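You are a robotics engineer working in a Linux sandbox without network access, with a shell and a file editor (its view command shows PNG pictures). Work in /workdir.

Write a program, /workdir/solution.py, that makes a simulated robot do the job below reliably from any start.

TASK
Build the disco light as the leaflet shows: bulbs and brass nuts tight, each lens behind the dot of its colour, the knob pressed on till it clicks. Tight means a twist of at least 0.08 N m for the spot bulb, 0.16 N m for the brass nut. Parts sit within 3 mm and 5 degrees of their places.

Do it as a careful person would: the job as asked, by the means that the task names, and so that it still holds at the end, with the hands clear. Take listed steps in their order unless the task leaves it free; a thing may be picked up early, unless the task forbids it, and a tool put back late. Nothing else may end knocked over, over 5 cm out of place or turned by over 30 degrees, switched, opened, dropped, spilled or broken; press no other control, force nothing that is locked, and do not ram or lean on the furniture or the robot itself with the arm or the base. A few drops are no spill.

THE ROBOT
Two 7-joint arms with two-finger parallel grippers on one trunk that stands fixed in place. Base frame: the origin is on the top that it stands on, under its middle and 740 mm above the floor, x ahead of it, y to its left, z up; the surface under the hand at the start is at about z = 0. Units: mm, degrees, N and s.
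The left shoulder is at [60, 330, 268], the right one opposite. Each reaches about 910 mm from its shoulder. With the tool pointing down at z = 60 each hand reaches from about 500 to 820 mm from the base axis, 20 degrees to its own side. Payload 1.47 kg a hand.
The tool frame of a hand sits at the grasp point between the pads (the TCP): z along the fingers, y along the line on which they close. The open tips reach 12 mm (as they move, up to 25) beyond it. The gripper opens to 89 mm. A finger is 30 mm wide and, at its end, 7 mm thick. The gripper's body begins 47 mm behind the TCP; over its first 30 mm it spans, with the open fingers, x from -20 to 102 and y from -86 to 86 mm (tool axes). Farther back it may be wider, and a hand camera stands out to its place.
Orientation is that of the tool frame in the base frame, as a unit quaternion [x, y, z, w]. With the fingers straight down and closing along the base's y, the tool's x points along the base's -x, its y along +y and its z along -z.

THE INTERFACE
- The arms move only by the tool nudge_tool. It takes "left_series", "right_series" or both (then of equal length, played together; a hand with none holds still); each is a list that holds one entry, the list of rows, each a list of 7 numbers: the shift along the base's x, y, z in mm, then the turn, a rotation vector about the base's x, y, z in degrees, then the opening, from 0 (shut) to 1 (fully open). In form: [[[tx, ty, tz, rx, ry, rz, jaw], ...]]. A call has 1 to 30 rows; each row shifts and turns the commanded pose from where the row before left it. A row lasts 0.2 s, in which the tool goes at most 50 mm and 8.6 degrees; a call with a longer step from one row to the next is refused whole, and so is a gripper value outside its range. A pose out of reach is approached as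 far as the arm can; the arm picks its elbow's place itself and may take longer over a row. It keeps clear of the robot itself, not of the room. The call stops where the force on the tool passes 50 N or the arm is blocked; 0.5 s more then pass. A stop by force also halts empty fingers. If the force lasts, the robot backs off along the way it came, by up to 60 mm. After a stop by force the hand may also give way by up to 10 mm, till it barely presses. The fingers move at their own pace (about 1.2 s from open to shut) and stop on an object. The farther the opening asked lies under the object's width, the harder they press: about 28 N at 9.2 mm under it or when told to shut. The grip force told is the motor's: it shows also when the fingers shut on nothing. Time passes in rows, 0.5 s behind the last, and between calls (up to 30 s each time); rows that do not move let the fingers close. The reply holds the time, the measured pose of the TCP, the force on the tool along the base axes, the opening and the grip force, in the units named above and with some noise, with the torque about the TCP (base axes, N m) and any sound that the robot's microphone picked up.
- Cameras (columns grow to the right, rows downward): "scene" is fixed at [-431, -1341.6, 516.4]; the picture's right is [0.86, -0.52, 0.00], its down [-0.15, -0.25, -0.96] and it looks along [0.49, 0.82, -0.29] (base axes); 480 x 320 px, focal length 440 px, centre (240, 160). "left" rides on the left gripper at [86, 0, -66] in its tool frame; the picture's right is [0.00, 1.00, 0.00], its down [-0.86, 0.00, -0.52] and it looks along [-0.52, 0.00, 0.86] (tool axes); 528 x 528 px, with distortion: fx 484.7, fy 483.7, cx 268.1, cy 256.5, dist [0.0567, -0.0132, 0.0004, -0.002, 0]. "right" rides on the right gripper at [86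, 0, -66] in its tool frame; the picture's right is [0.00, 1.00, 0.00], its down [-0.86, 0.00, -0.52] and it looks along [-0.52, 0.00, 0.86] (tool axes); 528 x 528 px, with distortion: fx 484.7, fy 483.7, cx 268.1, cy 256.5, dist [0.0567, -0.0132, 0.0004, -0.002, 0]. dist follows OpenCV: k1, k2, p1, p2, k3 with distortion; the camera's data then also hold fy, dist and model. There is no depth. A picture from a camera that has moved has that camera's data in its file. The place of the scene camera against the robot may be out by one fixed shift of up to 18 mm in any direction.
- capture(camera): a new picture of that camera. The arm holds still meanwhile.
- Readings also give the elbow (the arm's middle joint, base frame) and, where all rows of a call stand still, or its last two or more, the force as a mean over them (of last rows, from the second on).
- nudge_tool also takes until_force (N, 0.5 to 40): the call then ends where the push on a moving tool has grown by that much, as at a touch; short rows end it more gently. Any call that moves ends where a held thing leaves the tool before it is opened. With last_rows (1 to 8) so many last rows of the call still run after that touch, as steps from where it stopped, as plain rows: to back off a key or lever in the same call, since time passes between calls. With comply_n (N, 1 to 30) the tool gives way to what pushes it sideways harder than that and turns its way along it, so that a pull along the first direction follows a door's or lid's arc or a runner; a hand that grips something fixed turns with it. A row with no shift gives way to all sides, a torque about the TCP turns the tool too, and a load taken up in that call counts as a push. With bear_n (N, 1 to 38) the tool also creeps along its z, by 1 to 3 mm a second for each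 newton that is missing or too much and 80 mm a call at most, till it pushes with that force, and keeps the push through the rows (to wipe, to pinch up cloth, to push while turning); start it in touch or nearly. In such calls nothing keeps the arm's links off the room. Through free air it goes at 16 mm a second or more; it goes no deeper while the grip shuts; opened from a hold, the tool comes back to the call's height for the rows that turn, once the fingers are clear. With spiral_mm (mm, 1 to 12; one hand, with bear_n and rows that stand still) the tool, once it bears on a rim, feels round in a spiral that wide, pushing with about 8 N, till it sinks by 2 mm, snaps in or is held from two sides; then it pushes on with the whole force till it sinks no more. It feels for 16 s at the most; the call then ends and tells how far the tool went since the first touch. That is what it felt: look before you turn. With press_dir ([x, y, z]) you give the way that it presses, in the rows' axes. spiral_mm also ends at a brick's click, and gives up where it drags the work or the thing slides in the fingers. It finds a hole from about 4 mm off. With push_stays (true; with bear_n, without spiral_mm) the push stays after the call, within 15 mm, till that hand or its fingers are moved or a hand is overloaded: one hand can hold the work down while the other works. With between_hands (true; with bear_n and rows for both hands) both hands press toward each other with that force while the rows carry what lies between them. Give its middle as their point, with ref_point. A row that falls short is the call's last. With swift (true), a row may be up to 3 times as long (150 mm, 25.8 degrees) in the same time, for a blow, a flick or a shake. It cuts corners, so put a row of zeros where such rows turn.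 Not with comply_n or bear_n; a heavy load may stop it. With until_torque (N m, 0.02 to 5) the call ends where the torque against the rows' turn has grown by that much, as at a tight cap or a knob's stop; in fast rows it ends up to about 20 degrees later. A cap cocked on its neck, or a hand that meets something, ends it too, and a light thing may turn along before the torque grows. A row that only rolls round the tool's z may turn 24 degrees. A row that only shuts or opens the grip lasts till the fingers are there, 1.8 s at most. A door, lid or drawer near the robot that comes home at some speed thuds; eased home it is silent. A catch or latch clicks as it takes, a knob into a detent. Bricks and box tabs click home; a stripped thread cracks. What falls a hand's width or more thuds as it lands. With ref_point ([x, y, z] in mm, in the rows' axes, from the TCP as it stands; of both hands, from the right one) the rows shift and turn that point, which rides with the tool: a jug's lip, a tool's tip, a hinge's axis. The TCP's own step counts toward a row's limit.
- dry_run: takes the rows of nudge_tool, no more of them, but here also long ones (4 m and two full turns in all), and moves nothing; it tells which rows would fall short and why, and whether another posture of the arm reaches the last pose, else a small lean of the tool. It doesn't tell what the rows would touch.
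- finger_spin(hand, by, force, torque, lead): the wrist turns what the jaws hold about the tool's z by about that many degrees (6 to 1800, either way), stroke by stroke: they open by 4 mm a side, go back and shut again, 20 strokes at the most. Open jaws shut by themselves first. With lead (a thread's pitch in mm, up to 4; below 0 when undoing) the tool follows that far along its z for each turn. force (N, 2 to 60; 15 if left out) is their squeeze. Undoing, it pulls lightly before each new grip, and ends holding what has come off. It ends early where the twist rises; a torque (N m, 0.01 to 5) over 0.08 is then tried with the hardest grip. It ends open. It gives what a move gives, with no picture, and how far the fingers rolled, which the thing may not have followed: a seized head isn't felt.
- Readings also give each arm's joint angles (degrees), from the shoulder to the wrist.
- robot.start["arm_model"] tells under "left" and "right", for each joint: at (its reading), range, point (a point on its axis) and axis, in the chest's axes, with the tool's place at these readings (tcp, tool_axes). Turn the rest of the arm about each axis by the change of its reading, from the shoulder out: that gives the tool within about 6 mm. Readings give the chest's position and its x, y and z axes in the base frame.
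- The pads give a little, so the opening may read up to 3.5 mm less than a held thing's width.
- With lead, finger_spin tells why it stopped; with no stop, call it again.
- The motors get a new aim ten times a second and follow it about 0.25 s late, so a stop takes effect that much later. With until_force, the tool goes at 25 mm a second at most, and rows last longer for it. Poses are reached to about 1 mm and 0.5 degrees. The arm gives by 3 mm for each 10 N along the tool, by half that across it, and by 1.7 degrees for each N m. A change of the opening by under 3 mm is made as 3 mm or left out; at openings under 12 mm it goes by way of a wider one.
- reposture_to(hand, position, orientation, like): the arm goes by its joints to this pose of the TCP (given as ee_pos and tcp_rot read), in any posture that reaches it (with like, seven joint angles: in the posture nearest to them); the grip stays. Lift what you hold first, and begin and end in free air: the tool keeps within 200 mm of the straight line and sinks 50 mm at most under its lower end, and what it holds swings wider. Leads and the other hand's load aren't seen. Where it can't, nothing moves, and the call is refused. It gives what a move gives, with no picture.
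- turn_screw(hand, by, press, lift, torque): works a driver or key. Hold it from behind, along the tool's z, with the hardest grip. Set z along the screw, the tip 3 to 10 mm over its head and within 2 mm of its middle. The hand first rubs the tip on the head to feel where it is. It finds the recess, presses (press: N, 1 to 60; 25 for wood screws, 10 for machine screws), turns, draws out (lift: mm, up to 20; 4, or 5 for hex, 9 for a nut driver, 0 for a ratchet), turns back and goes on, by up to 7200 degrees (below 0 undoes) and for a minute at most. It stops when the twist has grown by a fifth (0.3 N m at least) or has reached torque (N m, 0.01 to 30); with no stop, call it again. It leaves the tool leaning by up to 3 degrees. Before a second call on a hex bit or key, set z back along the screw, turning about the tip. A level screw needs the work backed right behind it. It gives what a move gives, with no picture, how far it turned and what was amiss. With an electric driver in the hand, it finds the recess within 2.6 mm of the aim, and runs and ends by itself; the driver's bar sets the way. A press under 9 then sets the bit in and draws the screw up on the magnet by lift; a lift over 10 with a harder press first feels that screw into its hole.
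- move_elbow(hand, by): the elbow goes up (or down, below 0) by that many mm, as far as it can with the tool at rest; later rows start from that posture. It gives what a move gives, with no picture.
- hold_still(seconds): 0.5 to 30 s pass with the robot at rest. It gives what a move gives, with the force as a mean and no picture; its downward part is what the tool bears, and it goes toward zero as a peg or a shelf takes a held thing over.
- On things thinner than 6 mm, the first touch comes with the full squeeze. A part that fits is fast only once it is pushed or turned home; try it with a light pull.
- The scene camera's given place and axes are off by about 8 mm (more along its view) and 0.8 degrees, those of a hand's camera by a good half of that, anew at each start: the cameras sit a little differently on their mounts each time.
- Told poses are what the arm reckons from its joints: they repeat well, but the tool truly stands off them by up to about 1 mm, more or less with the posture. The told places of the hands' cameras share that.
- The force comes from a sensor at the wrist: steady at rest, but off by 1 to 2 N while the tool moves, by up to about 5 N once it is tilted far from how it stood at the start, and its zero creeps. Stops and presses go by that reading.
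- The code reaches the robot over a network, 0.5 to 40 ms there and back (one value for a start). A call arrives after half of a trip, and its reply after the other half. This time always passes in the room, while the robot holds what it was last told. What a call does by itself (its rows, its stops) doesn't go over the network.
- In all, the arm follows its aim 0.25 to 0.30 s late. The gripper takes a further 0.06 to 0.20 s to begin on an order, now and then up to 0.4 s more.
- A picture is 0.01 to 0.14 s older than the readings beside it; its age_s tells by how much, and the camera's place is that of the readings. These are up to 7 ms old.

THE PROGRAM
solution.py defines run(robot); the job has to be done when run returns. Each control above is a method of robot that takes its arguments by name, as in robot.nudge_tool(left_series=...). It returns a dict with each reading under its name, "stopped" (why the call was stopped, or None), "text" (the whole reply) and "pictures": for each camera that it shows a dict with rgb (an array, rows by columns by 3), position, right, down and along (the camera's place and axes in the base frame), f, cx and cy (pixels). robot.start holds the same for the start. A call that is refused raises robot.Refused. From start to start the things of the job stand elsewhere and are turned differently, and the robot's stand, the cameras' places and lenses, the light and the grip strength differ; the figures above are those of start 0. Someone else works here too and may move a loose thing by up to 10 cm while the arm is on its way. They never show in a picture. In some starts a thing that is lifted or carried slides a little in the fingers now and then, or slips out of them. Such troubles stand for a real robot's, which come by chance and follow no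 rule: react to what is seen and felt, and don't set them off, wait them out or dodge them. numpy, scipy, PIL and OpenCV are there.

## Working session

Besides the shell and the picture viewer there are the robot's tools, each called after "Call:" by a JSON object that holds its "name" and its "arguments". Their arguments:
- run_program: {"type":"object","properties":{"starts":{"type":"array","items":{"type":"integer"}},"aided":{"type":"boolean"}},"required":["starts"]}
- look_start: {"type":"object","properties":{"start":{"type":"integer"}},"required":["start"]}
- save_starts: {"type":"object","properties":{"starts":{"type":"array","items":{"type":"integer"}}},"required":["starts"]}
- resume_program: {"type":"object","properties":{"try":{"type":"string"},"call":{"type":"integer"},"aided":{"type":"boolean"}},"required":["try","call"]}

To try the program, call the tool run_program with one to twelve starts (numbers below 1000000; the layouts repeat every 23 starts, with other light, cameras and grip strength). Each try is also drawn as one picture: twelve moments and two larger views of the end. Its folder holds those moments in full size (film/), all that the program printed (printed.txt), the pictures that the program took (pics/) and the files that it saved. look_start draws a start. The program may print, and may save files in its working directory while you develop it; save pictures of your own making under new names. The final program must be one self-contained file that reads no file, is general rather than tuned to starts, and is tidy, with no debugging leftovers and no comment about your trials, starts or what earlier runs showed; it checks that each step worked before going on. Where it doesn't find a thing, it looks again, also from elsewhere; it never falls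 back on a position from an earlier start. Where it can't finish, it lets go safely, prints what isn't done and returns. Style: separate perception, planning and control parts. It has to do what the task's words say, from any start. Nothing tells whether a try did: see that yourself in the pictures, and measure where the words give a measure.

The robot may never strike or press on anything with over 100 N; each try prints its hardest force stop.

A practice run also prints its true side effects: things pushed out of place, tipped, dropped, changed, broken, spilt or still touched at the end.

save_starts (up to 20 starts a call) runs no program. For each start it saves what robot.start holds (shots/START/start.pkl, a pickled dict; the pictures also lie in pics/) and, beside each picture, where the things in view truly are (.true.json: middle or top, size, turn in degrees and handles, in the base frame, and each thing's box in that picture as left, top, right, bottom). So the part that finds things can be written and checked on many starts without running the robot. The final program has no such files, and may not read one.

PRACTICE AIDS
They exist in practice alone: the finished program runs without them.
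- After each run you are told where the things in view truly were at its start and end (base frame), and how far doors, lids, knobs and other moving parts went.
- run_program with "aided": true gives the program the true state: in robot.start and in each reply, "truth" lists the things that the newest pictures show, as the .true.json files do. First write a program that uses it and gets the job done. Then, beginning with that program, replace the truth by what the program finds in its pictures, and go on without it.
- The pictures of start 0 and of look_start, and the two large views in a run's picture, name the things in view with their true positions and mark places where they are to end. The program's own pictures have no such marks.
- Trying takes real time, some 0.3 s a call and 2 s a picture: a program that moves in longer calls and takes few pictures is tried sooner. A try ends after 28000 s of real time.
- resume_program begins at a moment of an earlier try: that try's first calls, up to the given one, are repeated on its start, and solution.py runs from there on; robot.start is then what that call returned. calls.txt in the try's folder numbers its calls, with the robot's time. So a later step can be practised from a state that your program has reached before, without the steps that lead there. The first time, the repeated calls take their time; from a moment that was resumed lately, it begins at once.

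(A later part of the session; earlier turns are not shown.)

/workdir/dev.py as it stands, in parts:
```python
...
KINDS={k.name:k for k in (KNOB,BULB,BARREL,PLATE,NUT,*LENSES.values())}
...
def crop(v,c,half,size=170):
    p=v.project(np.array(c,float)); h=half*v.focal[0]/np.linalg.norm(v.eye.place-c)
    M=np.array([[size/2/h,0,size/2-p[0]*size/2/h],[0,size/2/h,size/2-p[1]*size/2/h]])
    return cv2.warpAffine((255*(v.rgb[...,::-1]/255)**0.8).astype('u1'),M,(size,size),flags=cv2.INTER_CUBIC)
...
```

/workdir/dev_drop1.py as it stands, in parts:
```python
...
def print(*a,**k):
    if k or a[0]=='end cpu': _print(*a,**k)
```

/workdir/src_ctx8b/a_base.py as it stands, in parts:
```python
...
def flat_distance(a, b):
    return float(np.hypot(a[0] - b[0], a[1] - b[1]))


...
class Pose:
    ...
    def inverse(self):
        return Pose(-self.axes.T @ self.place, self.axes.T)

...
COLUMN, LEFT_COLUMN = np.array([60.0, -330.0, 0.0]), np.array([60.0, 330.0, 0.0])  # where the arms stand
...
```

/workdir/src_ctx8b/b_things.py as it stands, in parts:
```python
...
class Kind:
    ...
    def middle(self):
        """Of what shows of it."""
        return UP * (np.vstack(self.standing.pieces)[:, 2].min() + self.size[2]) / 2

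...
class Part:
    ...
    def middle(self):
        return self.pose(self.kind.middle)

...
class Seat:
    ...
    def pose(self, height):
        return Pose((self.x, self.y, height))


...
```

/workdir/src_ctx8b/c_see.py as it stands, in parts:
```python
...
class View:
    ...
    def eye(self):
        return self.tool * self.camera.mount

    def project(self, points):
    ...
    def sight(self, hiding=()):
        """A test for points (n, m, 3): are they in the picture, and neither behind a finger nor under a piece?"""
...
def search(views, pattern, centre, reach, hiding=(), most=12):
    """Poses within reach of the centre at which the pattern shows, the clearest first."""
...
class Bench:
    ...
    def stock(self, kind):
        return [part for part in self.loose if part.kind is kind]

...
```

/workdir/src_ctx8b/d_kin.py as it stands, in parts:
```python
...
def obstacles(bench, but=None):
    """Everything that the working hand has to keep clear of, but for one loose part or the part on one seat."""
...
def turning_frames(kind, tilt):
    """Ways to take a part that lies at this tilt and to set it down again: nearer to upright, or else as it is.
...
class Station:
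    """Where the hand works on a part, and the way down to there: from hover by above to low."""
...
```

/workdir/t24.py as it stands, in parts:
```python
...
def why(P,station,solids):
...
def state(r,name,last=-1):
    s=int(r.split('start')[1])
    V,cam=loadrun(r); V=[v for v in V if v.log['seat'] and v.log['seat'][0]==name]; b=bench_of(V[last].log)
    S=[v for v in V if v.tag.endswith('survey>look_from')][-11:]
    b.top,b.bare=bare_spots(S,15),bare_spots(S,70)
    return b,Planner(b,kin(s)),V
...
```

```bash
cd /workdir; awk '/^-- nut/{c++} c==1' runs/037_start123/spy.txt | sed 's/_build>//' | cut -c1-250 | sed -n 14,42p
```

```text
580 capture fetch>look
     held off [-0.19 -0.09  0.87] tilt 1 vs 0
581 t=1134.7 nudge fetch>leave>withdraw>move p=[94.0, -584.9, 59.6] F=[0.4, -0.1, -0.8] w=23.7 g=26.8 q=[-80, -22, -3, 171, -2, 31, 2]  
582 t=1135.8 nudge fetch>leave>withdraw>move p=[94.0, -584.7, 143.9] F=[0.6, -0.2, -0.3] w=23.7 g=27.2 q=[-81, -38, -2, 165, -1, 54, 1]  
583 t=1137.9 repos put_on>go_over>travel>swing>_reposture p=[272.6, -510.4, 184.9] F=[0.5, 0.1, -0.3] w=23.7 g=26.7 q=[-39, -37, -1, 156, -1, 60, -8]  
584 t=1139.4 repos put_on>go_over>travel>swing>_reposture p=[357.0, -319.3, 226.5] F=[0.5, 0.0, -0.5] w=23.7 g=26.7 q=[3, -35, -1, 148, 0, 66, -17]  
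585 t=1141.0 repos put_on>go_over>travel>swing>_reposture p=[281.4, -111.8, 268.5] F=[0.1, 0.2, -0.5] w=23.7 g=26.7 q=[44, -33, 1, 140, 0, 73, -26]  
586 t=1141.7 nudge put_on>go_over>travel>move p=[282.0, -112.3, 268.2] F=[0.4, 0.1, -0.6] w=23.7 g=27.5 q=[44, -33, 1, 140, 0, 73, -27]  
587 dry put_on>go_over>reaches every row is in reach
     station [ 282.26 -112.11  139.77] lean 0 spin 330 cost 1
588 capture put_on>aim_again>look
     held off [-0.75  0.32  0.17] tilt 0 vs 0
     hold [ 0.    0.   -0.19 -0.   -0.   -0.  ]
589 t=1142.6 nudge put_on>descend>move p=[282.1, -112.4, 269.3] F=[0.7, -0.2, -0.5] w=23.7 g=26.6 q=[44, -33, 1, 140, 0, 73, -27]  
590 t=1146.7 nudge put_on>descend>feel p=[282.3, -111.9, 184.4] F=[0.4, -0.2, -0.2] w=23.7 g=27.2 q=[43, -29, 1, 151, 1, 58, -27]  
591 capture put_on>aim_again>look
     held off [-0.28 -0.16  0.18] tilt 0 vs 0
     hold [ 0.    0.   -0.07 -0.    0.    0.  ]
592 t=1147.6 nudge put_on>set_down>descend>move p=[282.3, -111.9, 184.6] F=[0.6, -0.2, -0.2] w=23.7 g=26.9 q=[43, -29, 1, 151, 1, 58, -27]  
593 t=1149.9 nudge put_on>set_down>descend>feel p=[281.6, -111.6, 174.6] F=[-0.5, 2.7, -1.0] w=23.7 g=27.0 q=[43, -28, 1, 152, 1, 56, -27]  stopped in row 9 (right hand): the force on the tool changed by as much as was asked; the commanded pose now l
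594 t=1167.4 nudge put_on>set_down>seek_hole p=[281.8, -108.7, 164.5] F=[5.1, 1.8, 3.6] w=23.1 g=26.6 q=[43, -26, 2, 153, 1, 54, -28]  
595 t=1168.1 nudge put_on>withdraw>move p=[276.0, -113.4, 172.8] F=[0.1, -3.3, -16.4] w=23.1 g=26.7 q=[43, -28, 2, 152, 1, 57, -28]  
   SETBACK ('the hand was stopped on its way',) put_on>withdraw>move call 595
596 t=1168.9 nudge free_hand>lay_down>travel>withdraw>move p=[276.0, -115.6, 181.9] F=[0.6, -7.8, -19.9] w=23.1 g=26.5 q=[43, -28, 2, 151, 1, 59, -28]  
597 t=1170.0 nudge free_hand>lay_down>travel>withdraw>move p=[278.8, -110.0, 275.3] F=[0.6, 0.1, -0.3] w=12.0 g=0.0 q=[43, -33, 2, 139, 1, 75, -28]  stopped in row 3 (right hand): the held thing left the tool; the commanded pose is now the measured o
   SETBACK ('the nut slipped out of the fingers',) free_hand>lay_down>travel>withdraw>move call 597
598 t=1172.0 repos survey>look_from>travel>swing>_reposture p=[382.7, -327.5, 313.0] F=[0.4, -0.3, -0.2] w=12.0 g=0.1 q=[-1, -34, 1, 135, 0, 76, -19]  
599 t=1174.4 repos survey>look_from>travel>swing>_reposture p=[297.6, -560.2, 352.1] F=[0.6, -0.3, -0.3] w=12.0 g=0.0 q=[-44, -36, 0, 131, 0, 77, -9]  
600 t=1176.1 repos survey>look_from>travel>swing>_reposture p=[65.8, -664.7, 391.7] F=[0.8, 0.0, 0.1] w=12.0 g=0.1 q=[-87, -37, -1, 126, -1, 78, 1]  
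```

```bash
cd /workdir && cat > t32.py <<'EOF'
import glob,re,ast,sys,collections
import numpy as np
np.set_printoptions(precision=1,suppress=True)
n=collections.Counter(); out=[]
for f in sorted(glob.glob(sys.argv[1]+'/spy.txt')):
    L=open(f).read().split('\n'); kind=None
    g=lambda l,k:np.array(ast.literal_eval(re.search(k+r'=(\[.*?\])',l)[1]))
    for i,l in enumerate(L):
        if l.startswith('-- '): kind=l[3:].split(' x=')[0].split()[-1]
        if 'set_down>descend>feel' in l and 'put_on' in l: n[kind]+=1
        if 'seek_hole' in l and ' t=' in l:
            n[kind+' seek']+=1; a=L[i-1]; top=[x for x in L[i-3:i-1] if ' t=' in x][-1]
            sc=[x for x in L[i:i+16] if 'finge' in x and ' t=' in x]
            dt=float(re.search(r't=([\d.]+)',l)[1])-float(re.search(r't=([\d.]+)',a)[1])
            out.append((kind,f[5:-8],l.split()[0],f'down {g(top,"p")[2]-g(a,"p")[2]:.1f} F{g(a,"F")} seek {g(l,"p")-g(a,"p")} F{g(l,"F")} {dt:.0f}s',f'spin {(g(sc[0],"p")-g(a,"p"))[:2]}' if sc and kind in('nut','bulb') else '',(l.split('stopped')[1][22:45] if 'stopped' in l else '-')))
print(n)
for o in sorted(out): 
    if o[0] in sys.argv[2]: print(*o)
EOF
python3 t32.py 'runs/03[347]*' nut,plate,barrel,lens,bulb
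```

```text
Traceback (most recent call last):
  File "/workdir/t32.py", line 12, in <module>
    n[kind+' seek']+=1; a=L[i-1]; top=[x for x in L[i-3:i-1] if ' t=' in x][-1]
                                      ~~~~~~~~~~~~~~~~~~~~~~~~~~~~~~~~~~~~~^^^^
IndexError: list index out of range
```

```bash
cd /workdir && sed -i "s/L\[i-3:i-1\]/L[i-9:i-1]/" t32.py && python3 t32.py 'runs/03[347]*' nut,plate,barrel,lens,bulb
```

```text
Counter({'barrel': 154, 'bulb': 79, 'lens': 74, 'nut': 46, 'knob': 25, 'plate': 25, 'knob seek': 19, 'nut seek': 17, 'plate seek': 9, 'barrel seek': 1})
barrel 033_start109 309 down 2.0 F[ 0.1  1.2 -0.3] seek [  1.6  -0.4 -10.5] F[-9.2  6.4 10.4] 18s  -
nut 033_start103 419 down 10.0 F[0.5 0.  0.3] seek [-0.6  0.4 -6.4] F[ 1.  -0.4  0.8] 6s spin [-0.9  0. ] : it sank and bears aga
nut 033_start104 468 down 10.8 F[-0.6  0.   0.1] seek [-0.3  0.  -6.6] F[-1.   0.9  0.9] 12s spin [0.3 0. ] : it sank and bears aga
nut 033_start105 400 down 10.0 F[-0.9 -0.4 -0.2] seek [-0.2 -0.2 -8.2] F[-0.2  0.6 -0.2] 2s spin [-0.3 -0.5] : it sank and bears aga
nut 033_start110 581 down 9.3 F[-1.1 -0.7 -0.2] seek [ 0.2 -0.7 -6.5] F[-0.7  0.   0.4] 6s spin [ 2.2 -0.6] : it sank and bears aga
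nut 033_start111 528 down 11.8 F[-0.6  1.  -0.8] seek [-0.6  0.4 -5.9] F[0.  0.5 0.8] 7s spin [-0.5  0. ] : it sank and bears aga
nut 033_start113 452 down 9.2 F[ 0.1 -0.1  0. ] seek [-1.4 -0.8 -7.8] F[0.4 0.5 1.2] 8s spin [ 0.  -0.3] : it sank and bears aga
nut 033_start113 515 down 9.2 F[-0.4  0.6 -0.8] seek [-0.3  0.2 -7.2] F[-1.   0.3  1.1] 8s spin [-2.2  1.1] : it sank and bears aga
nut 033_start114 554 down 10.8 F[-1.  -0.4  0.7] seek [-0.6 -1.4 -6.9] F[-0.1  0.5  0.9] 3s spin [0.  2.4] : it sank and bears aga
nut 034_start115 1684 down 10.7 F[ 0.2 -1.6 -1.3] seek [-0.3  1.1 -6.5] F[ 0.  -0.9 -0.8] 7s spin [1.4 0.8] : it sank and bears aga
nut 034_start117 734 down 9.7 F[-0.1 -0.7  0.7] seek [-1.4  1.3 -8.8] F[-0.3 -0.4  1.5] 12s spin [-3.2 -0.4] : it sank and bears aga
nut 034_start118 711 down 9.7 F[-0.6  0.2  0.5] seek [-1.5  0.1 -8. ] F[-0.3  0.9  1.1] 2s spin [-0.1  0.6] : it sank and bears aga
nut 034_start120 803 down 8.5 F[-1.2 -0.4  0. ] seek [-5.9 -1.1 -7.3] F[-3.2 -0.5  1.3] 14s spin [-5.3 -1.5] : it sank and bears aga
nut 034_start121 618 down 10.0 F[-0.2 -0.3 -0.2] seek [-0.4 -0.1 -6.4] F[-0.2 -0.4  0.4] 2s spin [0.9 0.6] : it sank and bears aga
nut 037_start123 594 down 10.0 F[-0.5  2.7 -1. ] seek [  0.2   2.9 -10.1] F[5.1 1.8 3.6] 18s  -
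nut 037_start127 822 down 9.4 F[-0.3 -0.1 -0.8] seek [-0.8  0.  -7.5] F[ 0.2  0.2 -0.3] 2s spin [-1.1 -0.2] : it sank and bears aga
nut 037_start127 885 down 11.3 F[ 0.1  0.1 -1.2] seek [-0.8 -0.3 -6.2] F[-0.3 -0.4 -0.5] 8s spin [ 0.5 -0.4] : it sank and bears aga
nut 037_start128 910 down 10.7 F[ 0.  -0.8 -0.8] seek [-5.2 -1.9 -6.8] F[-1.9  2.  -0.6] 9s spin [-4.2 -3. ] : it sank and bears aga
plate 033_start102 384 down 8.3 F[-0.3  0.2 -0.7] seek [ -2.2  -0.4 -17.6] F[-0.5  0.4  0.9] 5s  : it sank and bears aga
plate 033_start110 490 down 8.2 F[-0.7  0.  -0.8] seek [ -0.6  -0.4 -17.1] F[-0.9  0.   0.6] 4s  : it sank and bears aga
plate 033_start112 387 down 9.0 F[ 0.7  0.  -1.1] seek [ -1.3  -0.5 -16.6] F[-0.1  0.3  1.1] 5s  : it sank and bears aga
plate 033_start114 521 down 8.5 F[-1.1 -0.7  0.1] seek [-0.4 -1.4 -8.8] F[-0.9 -0.5  0.6] 3s  : it sank and bears aga
plate 033_start114 526 down 7.4 F[-0.4  0.3  0.2] seek [ -1.3  -1.4 -18.3] F[-0.6 -0.1  0.3] 4s  : it sank and bears aga
plate 034_start115 1541 down 17.1 F[-0.4 -1.9 -0.1] seek [-2.  -0.6 -9.1] F[-0.2 -1.8  0.4] 4s  : it sank and bears aga
plate 034_start121 589 down 9.3 F[-0.6  0.1 -1.3] seek [ -1.    1.7 -18.6] F[-0.3  0.4  0.3] 13s  : it sank and bears aga
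plate 037_start124 833 down 8.4 F[ 0.   0.8 -2.1] seek [ -0.8   1.5 -17.6] F[ 0.3  0.1 -0.6] 10s  : it sank and bears aga
plate 037_start129 733 down 9.0 F[ 0.1 -0.8 -1.9] seek [ -0.3   0.6 -20. ] F[ 2.8 -0.2  3.7] 18s  -
```

```bash
cd /workdir && cat > t33.py <<'EOF'
exec(open('t24.py').read().split("if __name__")[0])
from collections import Counter
ims=[]
for r,name in (('037_start125','bulb'),('037_start125','barrel'),('037_start125','green lens')):
    b,P,V=state(r,name); part=b.stock(KINDS[name])[0]; print(r,name,part.middle,part.pose.yaw,part.pose.tilt,'in case',b.case.inverse()(part.middle),part.pose.yaw-b.case.yaw,'r',flat_distance(part.middle,COLUMN))
    solids=obstacles(b,part); rows=[]
    for cost,opening,grip,turned in sorted(turning_frames(part.kind,part.pose.tilt),key=itemgetter(0)):
        for s in part.kind.turns:
            w=why(P,Station(part.pose,grip,opening,45,True,part,spin=s),solids)
            if 'hit' in w or w=='ok': rows.append((99 if w=='ok' else int(w.split(':')[-1]),f'{cost:.0f} tilt {turned.tilt:.0f} open {opening:.0f} {w}'))
    for x in sorted(rows,reverse=True)[:4]: print('  ',x[1])
    v=min([v for v in V if 'inspect' in v.tag and v.sight()(part.middle[None,None]).all()],key=lambda v:np.linalg.norm(v.project(part.middle)-264)+np.linalg.norm(v.eye.place[:2]-part.middle[:2])*0.3)
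    ims.append(crop(v,part.middle,110,400))
cv2.imwrite('v/a.png',np.hstack(ims))
EOF
OMP_NUM_THREADS=1 python3 t33.py; grep "^28[89] \|^29[0-3] " runs/037_start125/spy.txt | cut -c1-200
```

```text
037_start125 bulb [264.9  -84.02  17.29] -84.62123153191786 74.51497744112062 in case [-158.84  -94.57   17.29] 14.141727178561268 r 320.1417717702128
   129 tilt 75 open 76 hit34@[299, 109, 16]:-0
   136 tilt 75 open 76 hit34@[299, 109, 16]:-1
   132 tilt 75 open 76 hit34@[299, 109, 16]:-1
   132 tilt 75 open 76 hit34@[299, 109, 16]:-1
037_start125 barrel [ 312.91 -451.24   25.27] 91.1105441377746 89.5178532645056 in case [196.82   8.52  25.27] 189.79469360026752 r 280.46651127783133
   103 tilt 90 open 62 hit37@[262, -465, 19]:-2
   9 tilt 18 open 62 hit37@[262, -465, 19]:-3
   101 tilt 90 open 62 hit37@[262, -465, 19]:-3
   103 tilt 90 open 62 hit37@[262, -465, 19]:-4
037_start125 green lens [ 445.27 -376.66   19.2 ] 173.726613129442 142.59301839191647 in case [103.16 128.18  19.35] 272.40391303910883 r 388.0885952872918
   117 tilt 143 open 62 hit40@[343, -332, 88]:-5
   117 tilt 143 open 62 hit40@[343, -332, 88]:-6
   117 tilt 143 open 62 hit43@[343, -332, 138]:-7
   119 tilt 143 open 62 hit40@[343, -332, 88]:-8
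288 capture _build>make_ready>fetch>look
289 t=666.4 nudge _build>make_ready>fetch>descend>move p=[264.0, -67.0, 158.5] F=[-0.8, 0.3, 0.2] w=75.3 g=0.2 q=[51, -15, 2, 143, 0, 60, 29]  
290 t=670.3 nudge _build>make_ready>fetch>descend>feel p=[257.3, -77.9, 75.4] F=[-0.8, -0.1, 0.1] w=75.3 g=0.0 q=[50, -6, 2, 151, 0, 44, 29]  
291 capture _build>make_ready>fetch>look
292 t=673.0 nudge _build>make_ready>fetch>descend>feel p=[253.3, -82.5, 30.1] F=[-0.6, 0.3, 0.1] w=75.3 g=0.0 q=[50, 1, 3, 154, 0, 34, 29]  
293 t=674.5 nudge _build>make_ready>fetch>clasp>open_to p=[253.2, -82.6, 31.1] F=[-0.7, 0.3, 0.0] w=53.9 g=0.0 q=[50, 0, 3, 154, -1, 34, 30]  
```

```bash
cd /workdir; ls; wc -l src/*.py; diff -r src src_ctx8b && echo same
```

```text
ba.pkl
ba.py
ba2.py
build.py
common.py
cs.py
dev.py
dev_drop.py
dev_drop1.py
dev_drop2.py
dev_log.py
dev_p1.py
dev_p2.py
dev_plate.py
dev_survey.py
dev_x.py
dv.py
e1.py
e2.py
ed.py
lay.py
mos.py
pics
runs
shots
solution.py
src
src_ctx2
src_ctx3
src_ctx6
src_ctx7
src_ctx8a
src_ctx8b
start0
t.py
t1.py
t10.py
t11.py
t12.py
t13.py
t14.py
t15.py
t16.py
t17.py
t18.py
t19.py
t2.py
t20.py
t21.py
t22.py
t23.py
t24.py
t25.py
t26.py
t27.py
t28.py
t29.py
t3.py
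t30.py
t31.py
t32.py
t33.py
t4.py
t5.py
t6.py
t7.py
t8.py
t9.py
unused.py
v
  139 src/a_base.py
  197 src/b_things.py
  543 src/c_see.py
  427 src/d_kin.py
  163 src/e_control.py
  268 src/f_job.py
 1737 total
same
```

```bash
cd /workdir; cat src/f_job.py
```

```text
# ======================================================================================
# The job
# ======================================================================================

ATTEMPTS = 6  # at one step
SUSPECTS = 4  # that are looked at closely for one missing part
SCREW_RUN = 720  # degrees after which the arm takes up its posture afresh


class Builder:
    """Does the leaflet's steps with the right arm; the left one only gets out of the way."""

    def __init__(self, robot):
        self.arm, self.left_arm = Arm(robot, 'right'), Arm(robot, 'left')
        self.camera, self.bench = Camera(), Bench()
        self.planner = Planner(self.bench, self.arm.kinematics)
        self.todo = seats_in_order(LENS_COLOURS)
        self.survey_shifts = itertools.cycle((0, 7, -7, 4, -4))
        self.origin = None  # the station at which the held part was taken
        self.rolled = Counter()  # how far the part on each seat has been screwed

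    # ---- Getting about and looking ----

    def way_to(self, goal):
        arm = self.arm
        return self.planner.route(arm.aim, arm.joints, goal, arm.width, arm.held)

    def travel(self, goal):
        arm = self.arm
        arm.withdraw()
        while True:  # the arm picks its own posture as it backs off, so the way may have to be planned again
            (first, posture), *stages = need(self.way_to(goal), 'there is no clear way')
            arm.move(first)
            if np.abs(arm.joints - posture).max() < 20:
                break
        for stage in stages:
            arm.swing(*stage)
        arm.move(goal)

    def go_over(self, options):
        """Travel to the easiest of the stations that options() lists. It is shunned from now on, unless it is left."""
        for _ in range(ATTEMPTS):
            station = need(next((each for each in options() if self.way_to(each.hover)), None),
                           'the hand cannot get there')
            self.planner.shunned.append(station.low)
            self.travel(station.hover)
            if self.arm.reaches([station.above, station.low]):
                return station
        raise Setback('the arm does not reach there')

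    def leave(self):
        """Go back up from a station at which the work has gone well."""
        self.planner.shunned.pop()
        self.arm.withdraw()

    def look(self):
        return View(self.arm.picture(), self.arm.pose.place, self.arm.width, self.camera)

    def look_from(self, poses):
        views = []
        for pose in filter(self.way_to, poses):
            self.travel(pose)
            if self.arm.opening < FULL_OPENING:
                self.arm.open_to(FULL_OPENING)
            views.append(self.look())
        return views

    def make_room(self):
        for arm in (self.arm, self.left_arm):
            arm.move(Pose((*arm.aim.place[:2], ABOVE_ALL), arm.aim.axes))
        self.left_arm.swing(LEFT_PARKED, self.left_arm.kinematics.posture(LEFT_PARKED))

    def survey(self):
        """Look over the whole bench: for the case, the leaflet, the seat in work and the loose parts."""
        bench, camera = self.bench, self.camera
        views = need(self.look_from(survey_poses(next(self.survey_shifts))), 'the hand cannot get about')
        if not camera.is_calibrated:
            camera.learn_colour(views)
        need(bench.find_case(views), 'the case is not to be seen')
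        bench.top, bench.bare = bare_spots(views, 15), bare_spots(views, 70)
        bench.find_leaflet(views)
        need(bench.leaflet, 'the leaflet is not to be seen')
        if camera.is_calibrated:
            bench.check_seat(views, self.todo[0])
            bench.check_stock(views)
        else:
            views += self.look_from(calibration_poses(bench.case))
            bench.case = calibrate(camera, views, bench.case)
            need(camera.is_calibrated, 'the case does not look as it should')
            self.todo = seats_in_order(bench.dot_colours(views))
            bench.take_stock(views, [seat.kind for seat in self.todo])
        for kind, count in Counter(seat.kind for seat in self.todo if seat not in bench.fitted).items():
            suspects = bench.suspects(views, kind)[:SUSPECTS] if len(bench.stock(kind)) < count else []
            for rough in suspects:
                if len(bench.stock(kind)) < count:
                    self.inspect(kind, rough, views)

    def inspect(self, kind, rough, far_views=()):
        """Look from all sides at what may be a part that has been moved or has fallen."""
        views = self.look_from(self.planner.poses_round(rough.place))
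        self.bench.identify([*views, *far_views] if len(views) < 4 or kind is PLATE else views, kind, rough)

    # ---- Moving a part ----

    def fetch(self, kind, options):
        arm, bench = self.arm, self.bench
        arm.open_to(open_for(kind))
        station = self.go_over(options)
        part = station.part
        if station.opening != arm.opening:
            arm.open_to(station.opening)
        for stretch in (attrgetter('hover', 'above'), attrgetter('above', 'low')):
            need(bench.track_part(self.look(), part), f'the {kind.name} is not where it was')
            station.base = part.pose
            need(not arm.descend(*stretch(station)), f'the hand met something on its way to the {kind.name}')
        need(arm.clasp(station.opening - 2 * FINGER_GAP), f'the fingers missed the {kind.name}')
        bench.loose.remove(part)
        self.origin = station
        arm.held = Part(kind, station.grip.inverse())
        arm.held.pose = first_hold(self.look(), arm.held)
        self.leave()

    def lay_down(self, station):
        """Lower the held part till it bears, and let go; gives the pose of its middle."""
        arm = self.arm
        self.travel(station.hover)
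        if not arm.descend(station.hover, station.above):
            arm.descend(station.above, station.low.raised(-8), step=2)
        middle = arm.pose * arm.held.pose * Pose(arm.held.kind.middle)
        arm.open_to(station.opening)
        arm.withdraw()
        return middle

    def make_ready(self, seat):
        """Turn a fallen part over, or bring one out into the open, till one grip can take it to the seat."""
        kind = seat.kind
        for _ in range(ATTEMPTS):
            parts = need(self.bench.stock(kind), f'the {kind.name} is not to be seen')
            if any(self.planner.for_taking(seat)):
                return
            need(kind.is_round, f'the {kind.name} is out of reach')
            self.fetch(kind, lambda: self.planner.for_turning(parts[0]))
            self.inspect(kind, self.lay_down(self.origin.sequel))
        raise Setback(f'the {kind.name} cannot be stood up')

    def aim_again(self, seat, station):
        """Correct the station by a picture of the held part and the case; False if the case is not there."""
        view, held = self.look(), self.arm.held
        held.pose = present_hold(view, held) or held.pose
        is_there = self.bench.track_case(view, seat, held)
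        station.base, station.grip = self.bench.case * seat.pose(seat.kind.seated), held.pose.inverse()
        return is_there

    def set_down(self, station, spiral=3):
        """Lower the held part by feel; True if it comes to bear at the height where it belongs."""
        arm = self.arm

        def is_down():
            return -4 < (arm.pose * arm.held.pose).place[2] - station.base.place[2] < arm.held.kind.slack

        touched = arm.descend(station.above, station.low.raised(-5), step=2)
        if touched and not is_down():
            arm.seek_hole(spiral)
        return touched and is_down()

    def put_on(self, seat):
        arm, kind = self.arm, seat.kind
        station = self.go_over(lambda: self.planner.for_placing(seat, arm.held.pose.inverse()))
        need(self.aim_again(seat, station), 'the case is not where it was')
        need(not arm.descend(station.hover, station.above), f'the {kind.name} met something over the case')
        for spiral in (3, 5, 7):
            self.aim_again(seat, station)
            if self.set_down(station, spiral):
                break
            arm.withdraw(1)
        else:
            raise Setback(f'the {kind.name} does not go on')
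        self.bench.fitted[seat], self.rolled[seat] = seat.pose(kind.seated), 0
        arm.open_to(open_for(kind))
        self.leave()

    # ---- Making it fast ----

    def press_home(self, seat):
        arm = self.arm
        arm.open_to(0)
        station = self.go_over(lambda: self.planner.for_pressing(seat))
        need(not arm.descend(station.hover, station.above)
             and arm.descend(station.above, station.low.raised(-6), step=2), 'the fingers missed the knob')
        for force in (20, 30):
            if 'snap' not in arm.sounds:
                arm.press(force)
        need('snap' in arm.sounds, 'the knob did not click')
        self.leave()

    def screw_down(self, seat):
        arm, kind = self.arm, seat.kind
        due, tight = 360 * (kind.seated - kind.home) / kind.pitch, False
        while not tight:
            need(self.rolled[seat] < 2 * due, f'the {kind.name} does not come tight')
            self.bench.fitted[seat] = seat.pose(np.interp(self.rolled[seat], (0, due), (kind.seated, kind.home)))
            arm.open_to(open_for(kind))
            station = self.go_over(lambda: self.planner.for_screwing(seat))
            need(not arm.descend(station.hover, station.above) and not arm.descend(station.above, station.low),
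                 f'the hand met something on its way to the {kind.name}')
            rolled, tight = arm.screw(kind, SCREW_RUN)
            self.rolled[seat] += rolled
            need(rolled or tight, f'the {kind.name} cannot be turned')
            self.leave()
        need(self.rolled[seat] > 0.7 * due, f'the {kind.name} sticks before it is down')

    # ---- All together ----

    def fit_part(self, seat):
        bench, kind = self.bench, seat.kind
        is_new = seat not in bench.fitted
        if is_new:
            self.make_ready(seat)
            self.fetch(kind, lambda: self.planner.for_taking(seat))
            self.put_on(seat)
        if kind is KNOB:
            self.press_home(seat)
        if kind.torque:
            self.screw_down(seat)
        bench.fitted[seat] = seat.pose(kind.home)
        need(not is_new or bench.shows_on(self.look(), seat), f'the {kind.name} does not show in its place')

    def free_hand(self):
        arm = self.arm
        if arm.held:
            self.lay_down(self.origin)
        elif arm.width > arm.opening + 2:
            arm.open_to(arm.width + 2 * FINGER_GAP)
        arm.withdraw()

    def build(self):
        """Work through the seats. After a setback the hand is freed and the bench is surveyed afresh."""
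        self.make_room()
        setbacks = 0
        while self.todo:
            try:
                self.free_hand()
                self.survey()
                while self.todo:
                    self.fit_part(self.todo[0])
                    del self.todo[0]
                    setbacks = 0
            except Setback:
                setbacks += 1
                if setbacks == ATTEMPTS:
                    raise

    def stand_down(self):
        self.free_hand()
        self.travel(RIGHT_PARKED)


def run(robot):
    builder = Builder(robot)
    for step in (builder.build, builder.stand_down):
        try:
            step()
        except Setback as setback:
            print('Stopped:', setback)
    if builder.todo:
        print('Not done:', ', '.join(seat.kind.name for seat in builder.todo))
```

```bash
cd /workdir; cat src/a_base.py src/b_things.py
```

```text
"""Builds the disco light of the leaflet: knob, bulbs, barrels, lenses, front plate, nuts.

Units are mm, degrees, N and s, in the robot's base frame. The file has five parts:
shapes (what the things and the robot look like), perception (where the things are),
planning (how a hand gets there), control (moving the arms) and the job itself.
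"""
import itertools
import re
from collections import Counter
from dataclasses import dataclass, field, replace
from functools import cached_property, lru_cache
from operator import attrgetter, itemgetter
from typing import Callable

import cv2
import numpy as np
from scipy.optimize import least_squares
from scipy.spatial import ConvexHull
from scipy.spatial.transform import Rotation

# ======================================================================================
# Shapes
# ======================================================================================

UP = np.array([0.0, 0.0, 1.0])
TOOL_DOWN = np.diag([-1.0, 1.0, -1.0])


def turn(vector):
    """Rotation matrix of a rotation vector in degrees."""
    return cv2.Rodrigues(np.radians(np.asarray(vector, float)))[0]


def turn_vector(matrix):
    return Rotation.from_matrix(matrix).as_rotvec(degrees=True)


def yawed(angle):
    return turn([0, 0, angle])


def wrapped(angle, period=360.0):
    return (angle + period / 2) % period - period / 2


def bearing(vector):
    return float(np.degrees(np.arctan2(vector[1], vector[0])))


def flat_distance(a, b):
    return float(np.hypot(a[0] - b[0], a[1] - b[1]))


def ring(radius, height, count=48, centre=(0.0, 0.0)):
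    angle = np.linspace(0, 2 * np.pi, count, endpoint=False)
    return np.column_stack([centre[0] + radius * np.cos(angle), centre[1] + radius * np.sin(angle),
                            np.full(count, float(height))])


class Pose:
    """A place and a turn; pose(points) carries points from its own frame to the outer one."""

    def __init__(self, place, axes=None):
        self.place = np.array(place, float)
        self.axes = np.eye(3) if axes is None else np.array(axes, float)

    def __call__(self, points):
        return np.asarray(points, float) @ self.axes.T + self.place

    def __mul__(self, inner):
        return Pose(self(inner.place), self.axes @ inner.axes)

    def inverse(self):
        return Pose(-self.axes.T @ self.place, self.axes.T)

    def shifted(self, shift):
        return Pose(self.place + shift, self.axes)

    def raised(self, height):
        return self.shifted(UP * height)

    def changed(self, change):
        """Shifted by change[:3] and turned by change[3:6], both in its own axes."""
        return self * Pose(change[:3], turn(change[3:6]))

    @property
    def yaw(self):
        return bearing(self.axes[:, 0])

    @property
    def tilt(self):
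        return float(np.degrees(np.arccos(np.clip(self.axes[2, 2], -1, 1))))


def spun(angle):
    return Pose((0, 0, 0), yawed(angle))


def between(start, end, share):
    return Pose(start.place + share * (end.place - start.place),
                turn(share * turn_vector(end.axes @ start.axes.T)) @ start.axes)


def tool_axes(heading, lean=0.0):
    """Fingers down, the camera looking along heading; lean tips the fingers along heading."""
    return yawed(heading) @ turn([0, -lean, 0]) @ TOOL_DOWN


# ---- The robot ----

COLUMN, LEFT_COLUMN = np.array([60.0, -330.0, 0.0]), np.array([60.0, 330.0, 0.0])  # where the arms stand
FULL_OPENING = 89.0
CAMERA_MOUNT = Pose([86, 0, -66], turn([0, -31.08, 0]) @ yawed(90))


def tip_depth(opening):
    """How far the finger tips reach beyond the TCP; they swing on 55 mm links."""
    return float(np.sqrt(55.0 ** 2 - (opening / 2 - 9) ** 2) - 30)


def box_corners(xs, ys, zs):
    return np.array(list(itertools.product(xs, ys, zs)), float)


def finger_pieces(opening):
    """Convex pieces of both fingers, as corner points in the tool frame."""
    y, z = opening / 2, tip_depth(opening)
    pieces = [box_corners((-16, 16), (y, y + 7), (z - 42, z)),
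              box_corners((-11, 11), (y + 7, y + 13), (z - 42, z - 11)),
              np.array([(x, y + out, z - back) for x in (-13, 13)
                        for out, back in ((-2, 42), (16, 42), (42, 66), (42, 80), (-2, 66))])]
    return pieces + [piece * (1, -1, 1) for piece in pieces]


BODY_PIECES = [
    np.vstack([box_corners((-24, 24), (-52, 52), (-46,)), box_corners((-38, 38), (-48, 48), (-152,))]),
    box_corners((-58, -30), (-18, 18), (-118, -82)),
    np.array([(x, y, z) for y in (-21, 21) for x, z in ((96, -64), (108, -81), (45, -122), (34, -100))]),
    np.vstack([ring(40, -152, 12), ring(40, -280, 12)])]


# ---- The things of the job ----

@dataclass(eq=False)
class Shape:
    """Convex pieces, as corner points in the thing's own frame, and further edges that show on it."""
    pieces: list
    marks: list = field(default_factory=list)
    under: list = field(default_factory=list)  # marks that show from below


def lathe(*profile, centre=(0.0, 0.0)):
    """Convex piece turned from (radius, height) pairs."""
    return np.vstack([ring(radius, height, centre=centre) for radius, height in profile])


@dataclass(eq=False)
class Pattern:
    """How a thing looks from above: a tint that fills `inside` and is missing `around`."""
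    tint: str
    height: float
    size: float
    inside: Callable
    around: Callable
    least: float = 0.3
    floor: float = 0.0
    yaws: tuple = (0,)


def rings(inner, outer, centres=(0,)):
    return lambda x, y: np.any([(np.hypot(x - c, y) >= inner) & (np.hypot(x - c, y) <= outer)
                                for c in centres], axis=0)


def strip(length, near, far):
    return lambda x, y: (np.abs(x) <= length / 2) & (y >= near) & (y <= far)


# The case's frame: origin on the bench under its middle, x along its length, y toward the sockets.
LAMP_X, LAMP_Y, DOT_Y, POST_X, SHAFT = (-75, 0, 75), 20, -24, (-135, 135), (37.5, -42)
CASE_TOP = 50
LENS_COLOURS = ('red', 'green', 'blue')

CASE_BOX = np.vstack([box_corners((-155, 155), (-65, 65), (6, CASE_TOP - 2.2)),
                      box_corners((-152.8, 152.8), (-62.8, 62.8), (4, CASE_TOP))])
DOTS = [ring(9.1, CASE_TOP, centre=(x, DOT_Y)) for x in LAMP_X]
SOCKETS = [ring(radius, 64, centre=(x, LAMP_Y)) for x in LAMP_X for radius in (21, 8.7)]
POSTS = [lathe((5.5, CASE_TOP), (5.5, 129), (3, 147), centre=(x, LAMP_Y)) for x in POST_X]
STUDS = [lathe((2.9, 134), (2.9, 146), (2, 147), centre=(x, LAMP_Y)) for x in POST_X]
BARE_CASE = Shape([], DOTS + SOCKETS)
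CASE_PATTERN = Pattern('foreign', 40, 196, strip(300, -60, 60),
                       lambda x, y: strip(350, -85, 85)(x, y) & ~strip(322, -71, 71)(x, y), 0.25,
                       yaws=tuple(range(0, 180, 3)))
SOCKETS_PATTERN = Pattern('white', 62, 108, rings(12, 21, LAMP_X), rings(26, 32, LAMP_X), 0.3,
                          yaws=tuple(range(0, 180, 4)))
LEAFLET_PATTERN = Pattern('paper', 0, 250, strip(420, 2, 70),
                          lambda x, y: strip(480, -25, 25)(x, y) & ~strip(424, -2, 25)(x, y), 0.3,
                          yaws=tuple(range(0, 360, 3)))


ROUND_GRIPS = (*((lean, 0, 0) for lean in (0, 10, -10, 20, -20, 27, -30, 35, -40, 50, -50)),
               (25, -5, 0), (25, -10, 0), (35, -6, 0))


@dataclass(eq=False)
class Kind:
    """A sort of part. Its frame has the origin in the middle of its underside."""
    name: str
    shape: Shape
    pattern: Pattern
    width: float  # between the pads
    grip: float  # lowest that the pads may reach
    entry: float  # height of its underside where it begins to go onto the case,
    seated: float  # where it comes to rest by itself,
    home: float  # and where it ends
    slack: float = 2.0  # how far short of seated it may be let go
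    torque: float = 0.0  # to which it is screwed
    pitch: float = 0.0
    grips: tuple = ROUND_GRIPS  # lean of the hand, and how far along the part's x and z it is shifted
    turns: tuple = tuple(range(0, 360, 15))  # that leave it the same
    swings: tuple = (90, 72)  # by which it may be turned over at one go without rolling back

    @property
    def size(self):
        return np.vstack(self.shape.pieces).max(axis=0)

    @property
    def standing(self):
        """What shows of it where it waits: a bulb's cap is sunk in its block."""
        return replace(self.shape, pieces=self.shape.pieces[self is BULB:])

    @property
    def middle(self):
        """Of what shows of it."""
        return UP * (np.vstack(self.standing.pieces)[:, 2].min() + self.size[2]) / 2

    @property
    def widest(self):
        """The heights at which it is widest."""
        points = np.vstack(self.shape.pieces)
        return points[points[:, 0] == self.size[0], 2]

    @property
    def patch(self):
        """How it looks from above whichever way up it lies."""
        if not self.is_round:
            return self.pattern
        inner, outer = min(self.size - self.middle), np.linalg.norm((self.size - self.middle)[1:])
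        return Pattern('foreign' if self is BARREL else self.pattern.tint, 0, outer + 10,
                       rings(0, inner), rings(outer + 3, outer + 9))

    @property
    def is_round(self):
        return len(self.turns) > 2

    @property
    def depth(self):
        """How far it sinks by itself."""
        return self.entry - self.seated


KNOB = Kind('knob', Shape([lathe((10.5, 0), (10.5, 17.5), (9.5, 19))], [ring(10, 18.3)],
                          [ring(10.4, 0), ring(4.5, 0)]),
            Pattern('yellow', 12, 24, rings(0, 9), rings(17, 22), 0.45),
            width=21, grip=6, entry=64.5, seated=53.5, home=52, slack=5)
BULB = Kind('bulb', Shape([lathe((7, 0), (7, 22)), lathe((7, 22), (19.5, 47), (19.5, 57.6), (8, 64))],
                          [ring(19.7, 57.6)]),
            Pattern('white', 64, 30, rings(0, 16), rings(23, 29), 0.4, floor=6),
            width=39, grip=45, entry=64, seated=59.5, home=50.5, torque=0.12, pitch=2.82)
BARREL = Kind('barrel', Shape([lathe((26, 0), (26, 76))], [ring(23.7, 76), ring(26.2, 76)],
                              [ring(23.7, 0), ring(26.2, 0)]),
              Pattern('bright', 76, 28, rings(23.5, 26.5), rings(17, 22), 0.15),
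              width=52, grip=48, entry=114.5, seated=50, home=50)
LENS_SHAPE = Shape([lathe((22, 0), (26, 7), (26, 10)), lathe((21, 10), (21, 22), (18.8, 25.3), (8, 28.5))],
                   [ring(18.8, 25.3)], [ring(22.5, 0)])
LENSES = {colour: Kind(f'{colour} lens', LENS_SHAPE, Pattern(colour, 14, 40, rings(0, 23), rings(32, 38), 0.35),
                       width=42, grip=12, entry=126, seated=118.5, home=118.5, swings=(110,))
          for colour in LENS_COLOURS}
PLATE = Kind('front plate',
             Shape([box_corners((-150, 150), (-29, 29), (0, 4))], [ring(21.8, 3.5, centre=(x, 0)) for x in LAMP_X]),
             Pattern('white', 18, 166, lambda x, y: strip(296, -27, 27)(x, y) & ~rings(0, 24, LAMP_X)(x, y),
                     lambda x, y: strip(324, -40, 40)(x, y) & ~strip(308, -33, 33)(x, y) | rings(0, 18, LAMP_X)(x, y),
                     floor=14, yaws=tuple(range(0, 180, 3))),
             width=58, grip=-5, entry=147, seated=129, home=129,
             grips=tuple(itertools.product((0, 15, -15), (0, 20, -20, 37, -37, 55, -55, 72, -72, 90, -90), (0, 6))),
             turns=(0, 180))
PLATE_SLICES = [box_corners((x - 2.5, x + 2.5), (side * hole, side * 29), (0, 4))
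                for x in np.arange(-147.5, 150, 5) for side in (1, -1)
                for hole in [np.sqrt(max(21.8 ** 2 - (np.abs(x - np.array(LAMP_X)).min() + 2.5) ** 2, 0))]]
NUT = Kind('nut', Shape([lathe((7, 0), (7, 4)), lathe((11.7, 4), (11.7, 15), (11.2, 16))],
                        [ring(11.2, 16), ring(2.8, 16)], [ring(7, 0), ring(4, 0), ring(11.5, 4)]),
           Pattern('yellow', 10, 24, rings(0, 10), rings(17, 22), 0.45),
           width=23.5, grip=4, entry=147, seated=140, home=133, slack=3, torque=0.24, pitch=1.0)


@dataclass(eq=False)
class Part:
    kind: Kind
    pose: Pose

    @property
    def middle(self):
        return self.pose(self.kind.middle)

    @property
    def is_ready(self):
        """Whether one grip takes it from here to its seat. A bulb cannot be stood up, so it may lie."""
        return self.pose.tilt < (85 if self.kind is BULB else 30)

    def covers(self, place):
        reach = self.kind.size - self.kind.middle + (9, 9, 3)
        return (np.abs(self.pose.inverse()(place) - self.kind.middle) < reach).all()

    def pieces(self):
        """The convex pieces by which it hides what lies behind it."""
        return [self.pose(piece) for piece in (PLATE_SLICES if self.kind is PLATE else self.kind.shape.pieces)]


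@dataclass(eq=False)
class Seat:
    """Where a part belongs, in the case's frame."""
    kind: Kind
    x: float
    y: float

    def pose(self, height):
        return Pose((self.x, self.y, height))


def seats_in_order(dot_colours):
    """The leaflet's steps; dot_colours are those of the dots at LAMP_X."""
    lamps = list(zip(LAMP_X, dot_colours))[::-1]
    return ([Seat(KNOB, *SHAFT)]
            + [Seat(kind, x, LAMP_Y) for kind in (BULB, BARREL) for x, _ in lamps]
            + [Seat(LENSES[colour], x, LAMP_Y) for x, colour in lamps]
            + [Seat(PLATE, 0, LAMP_Y)] + [Seat(NUT, x, LAMP_Y) for x in POST_X])
```

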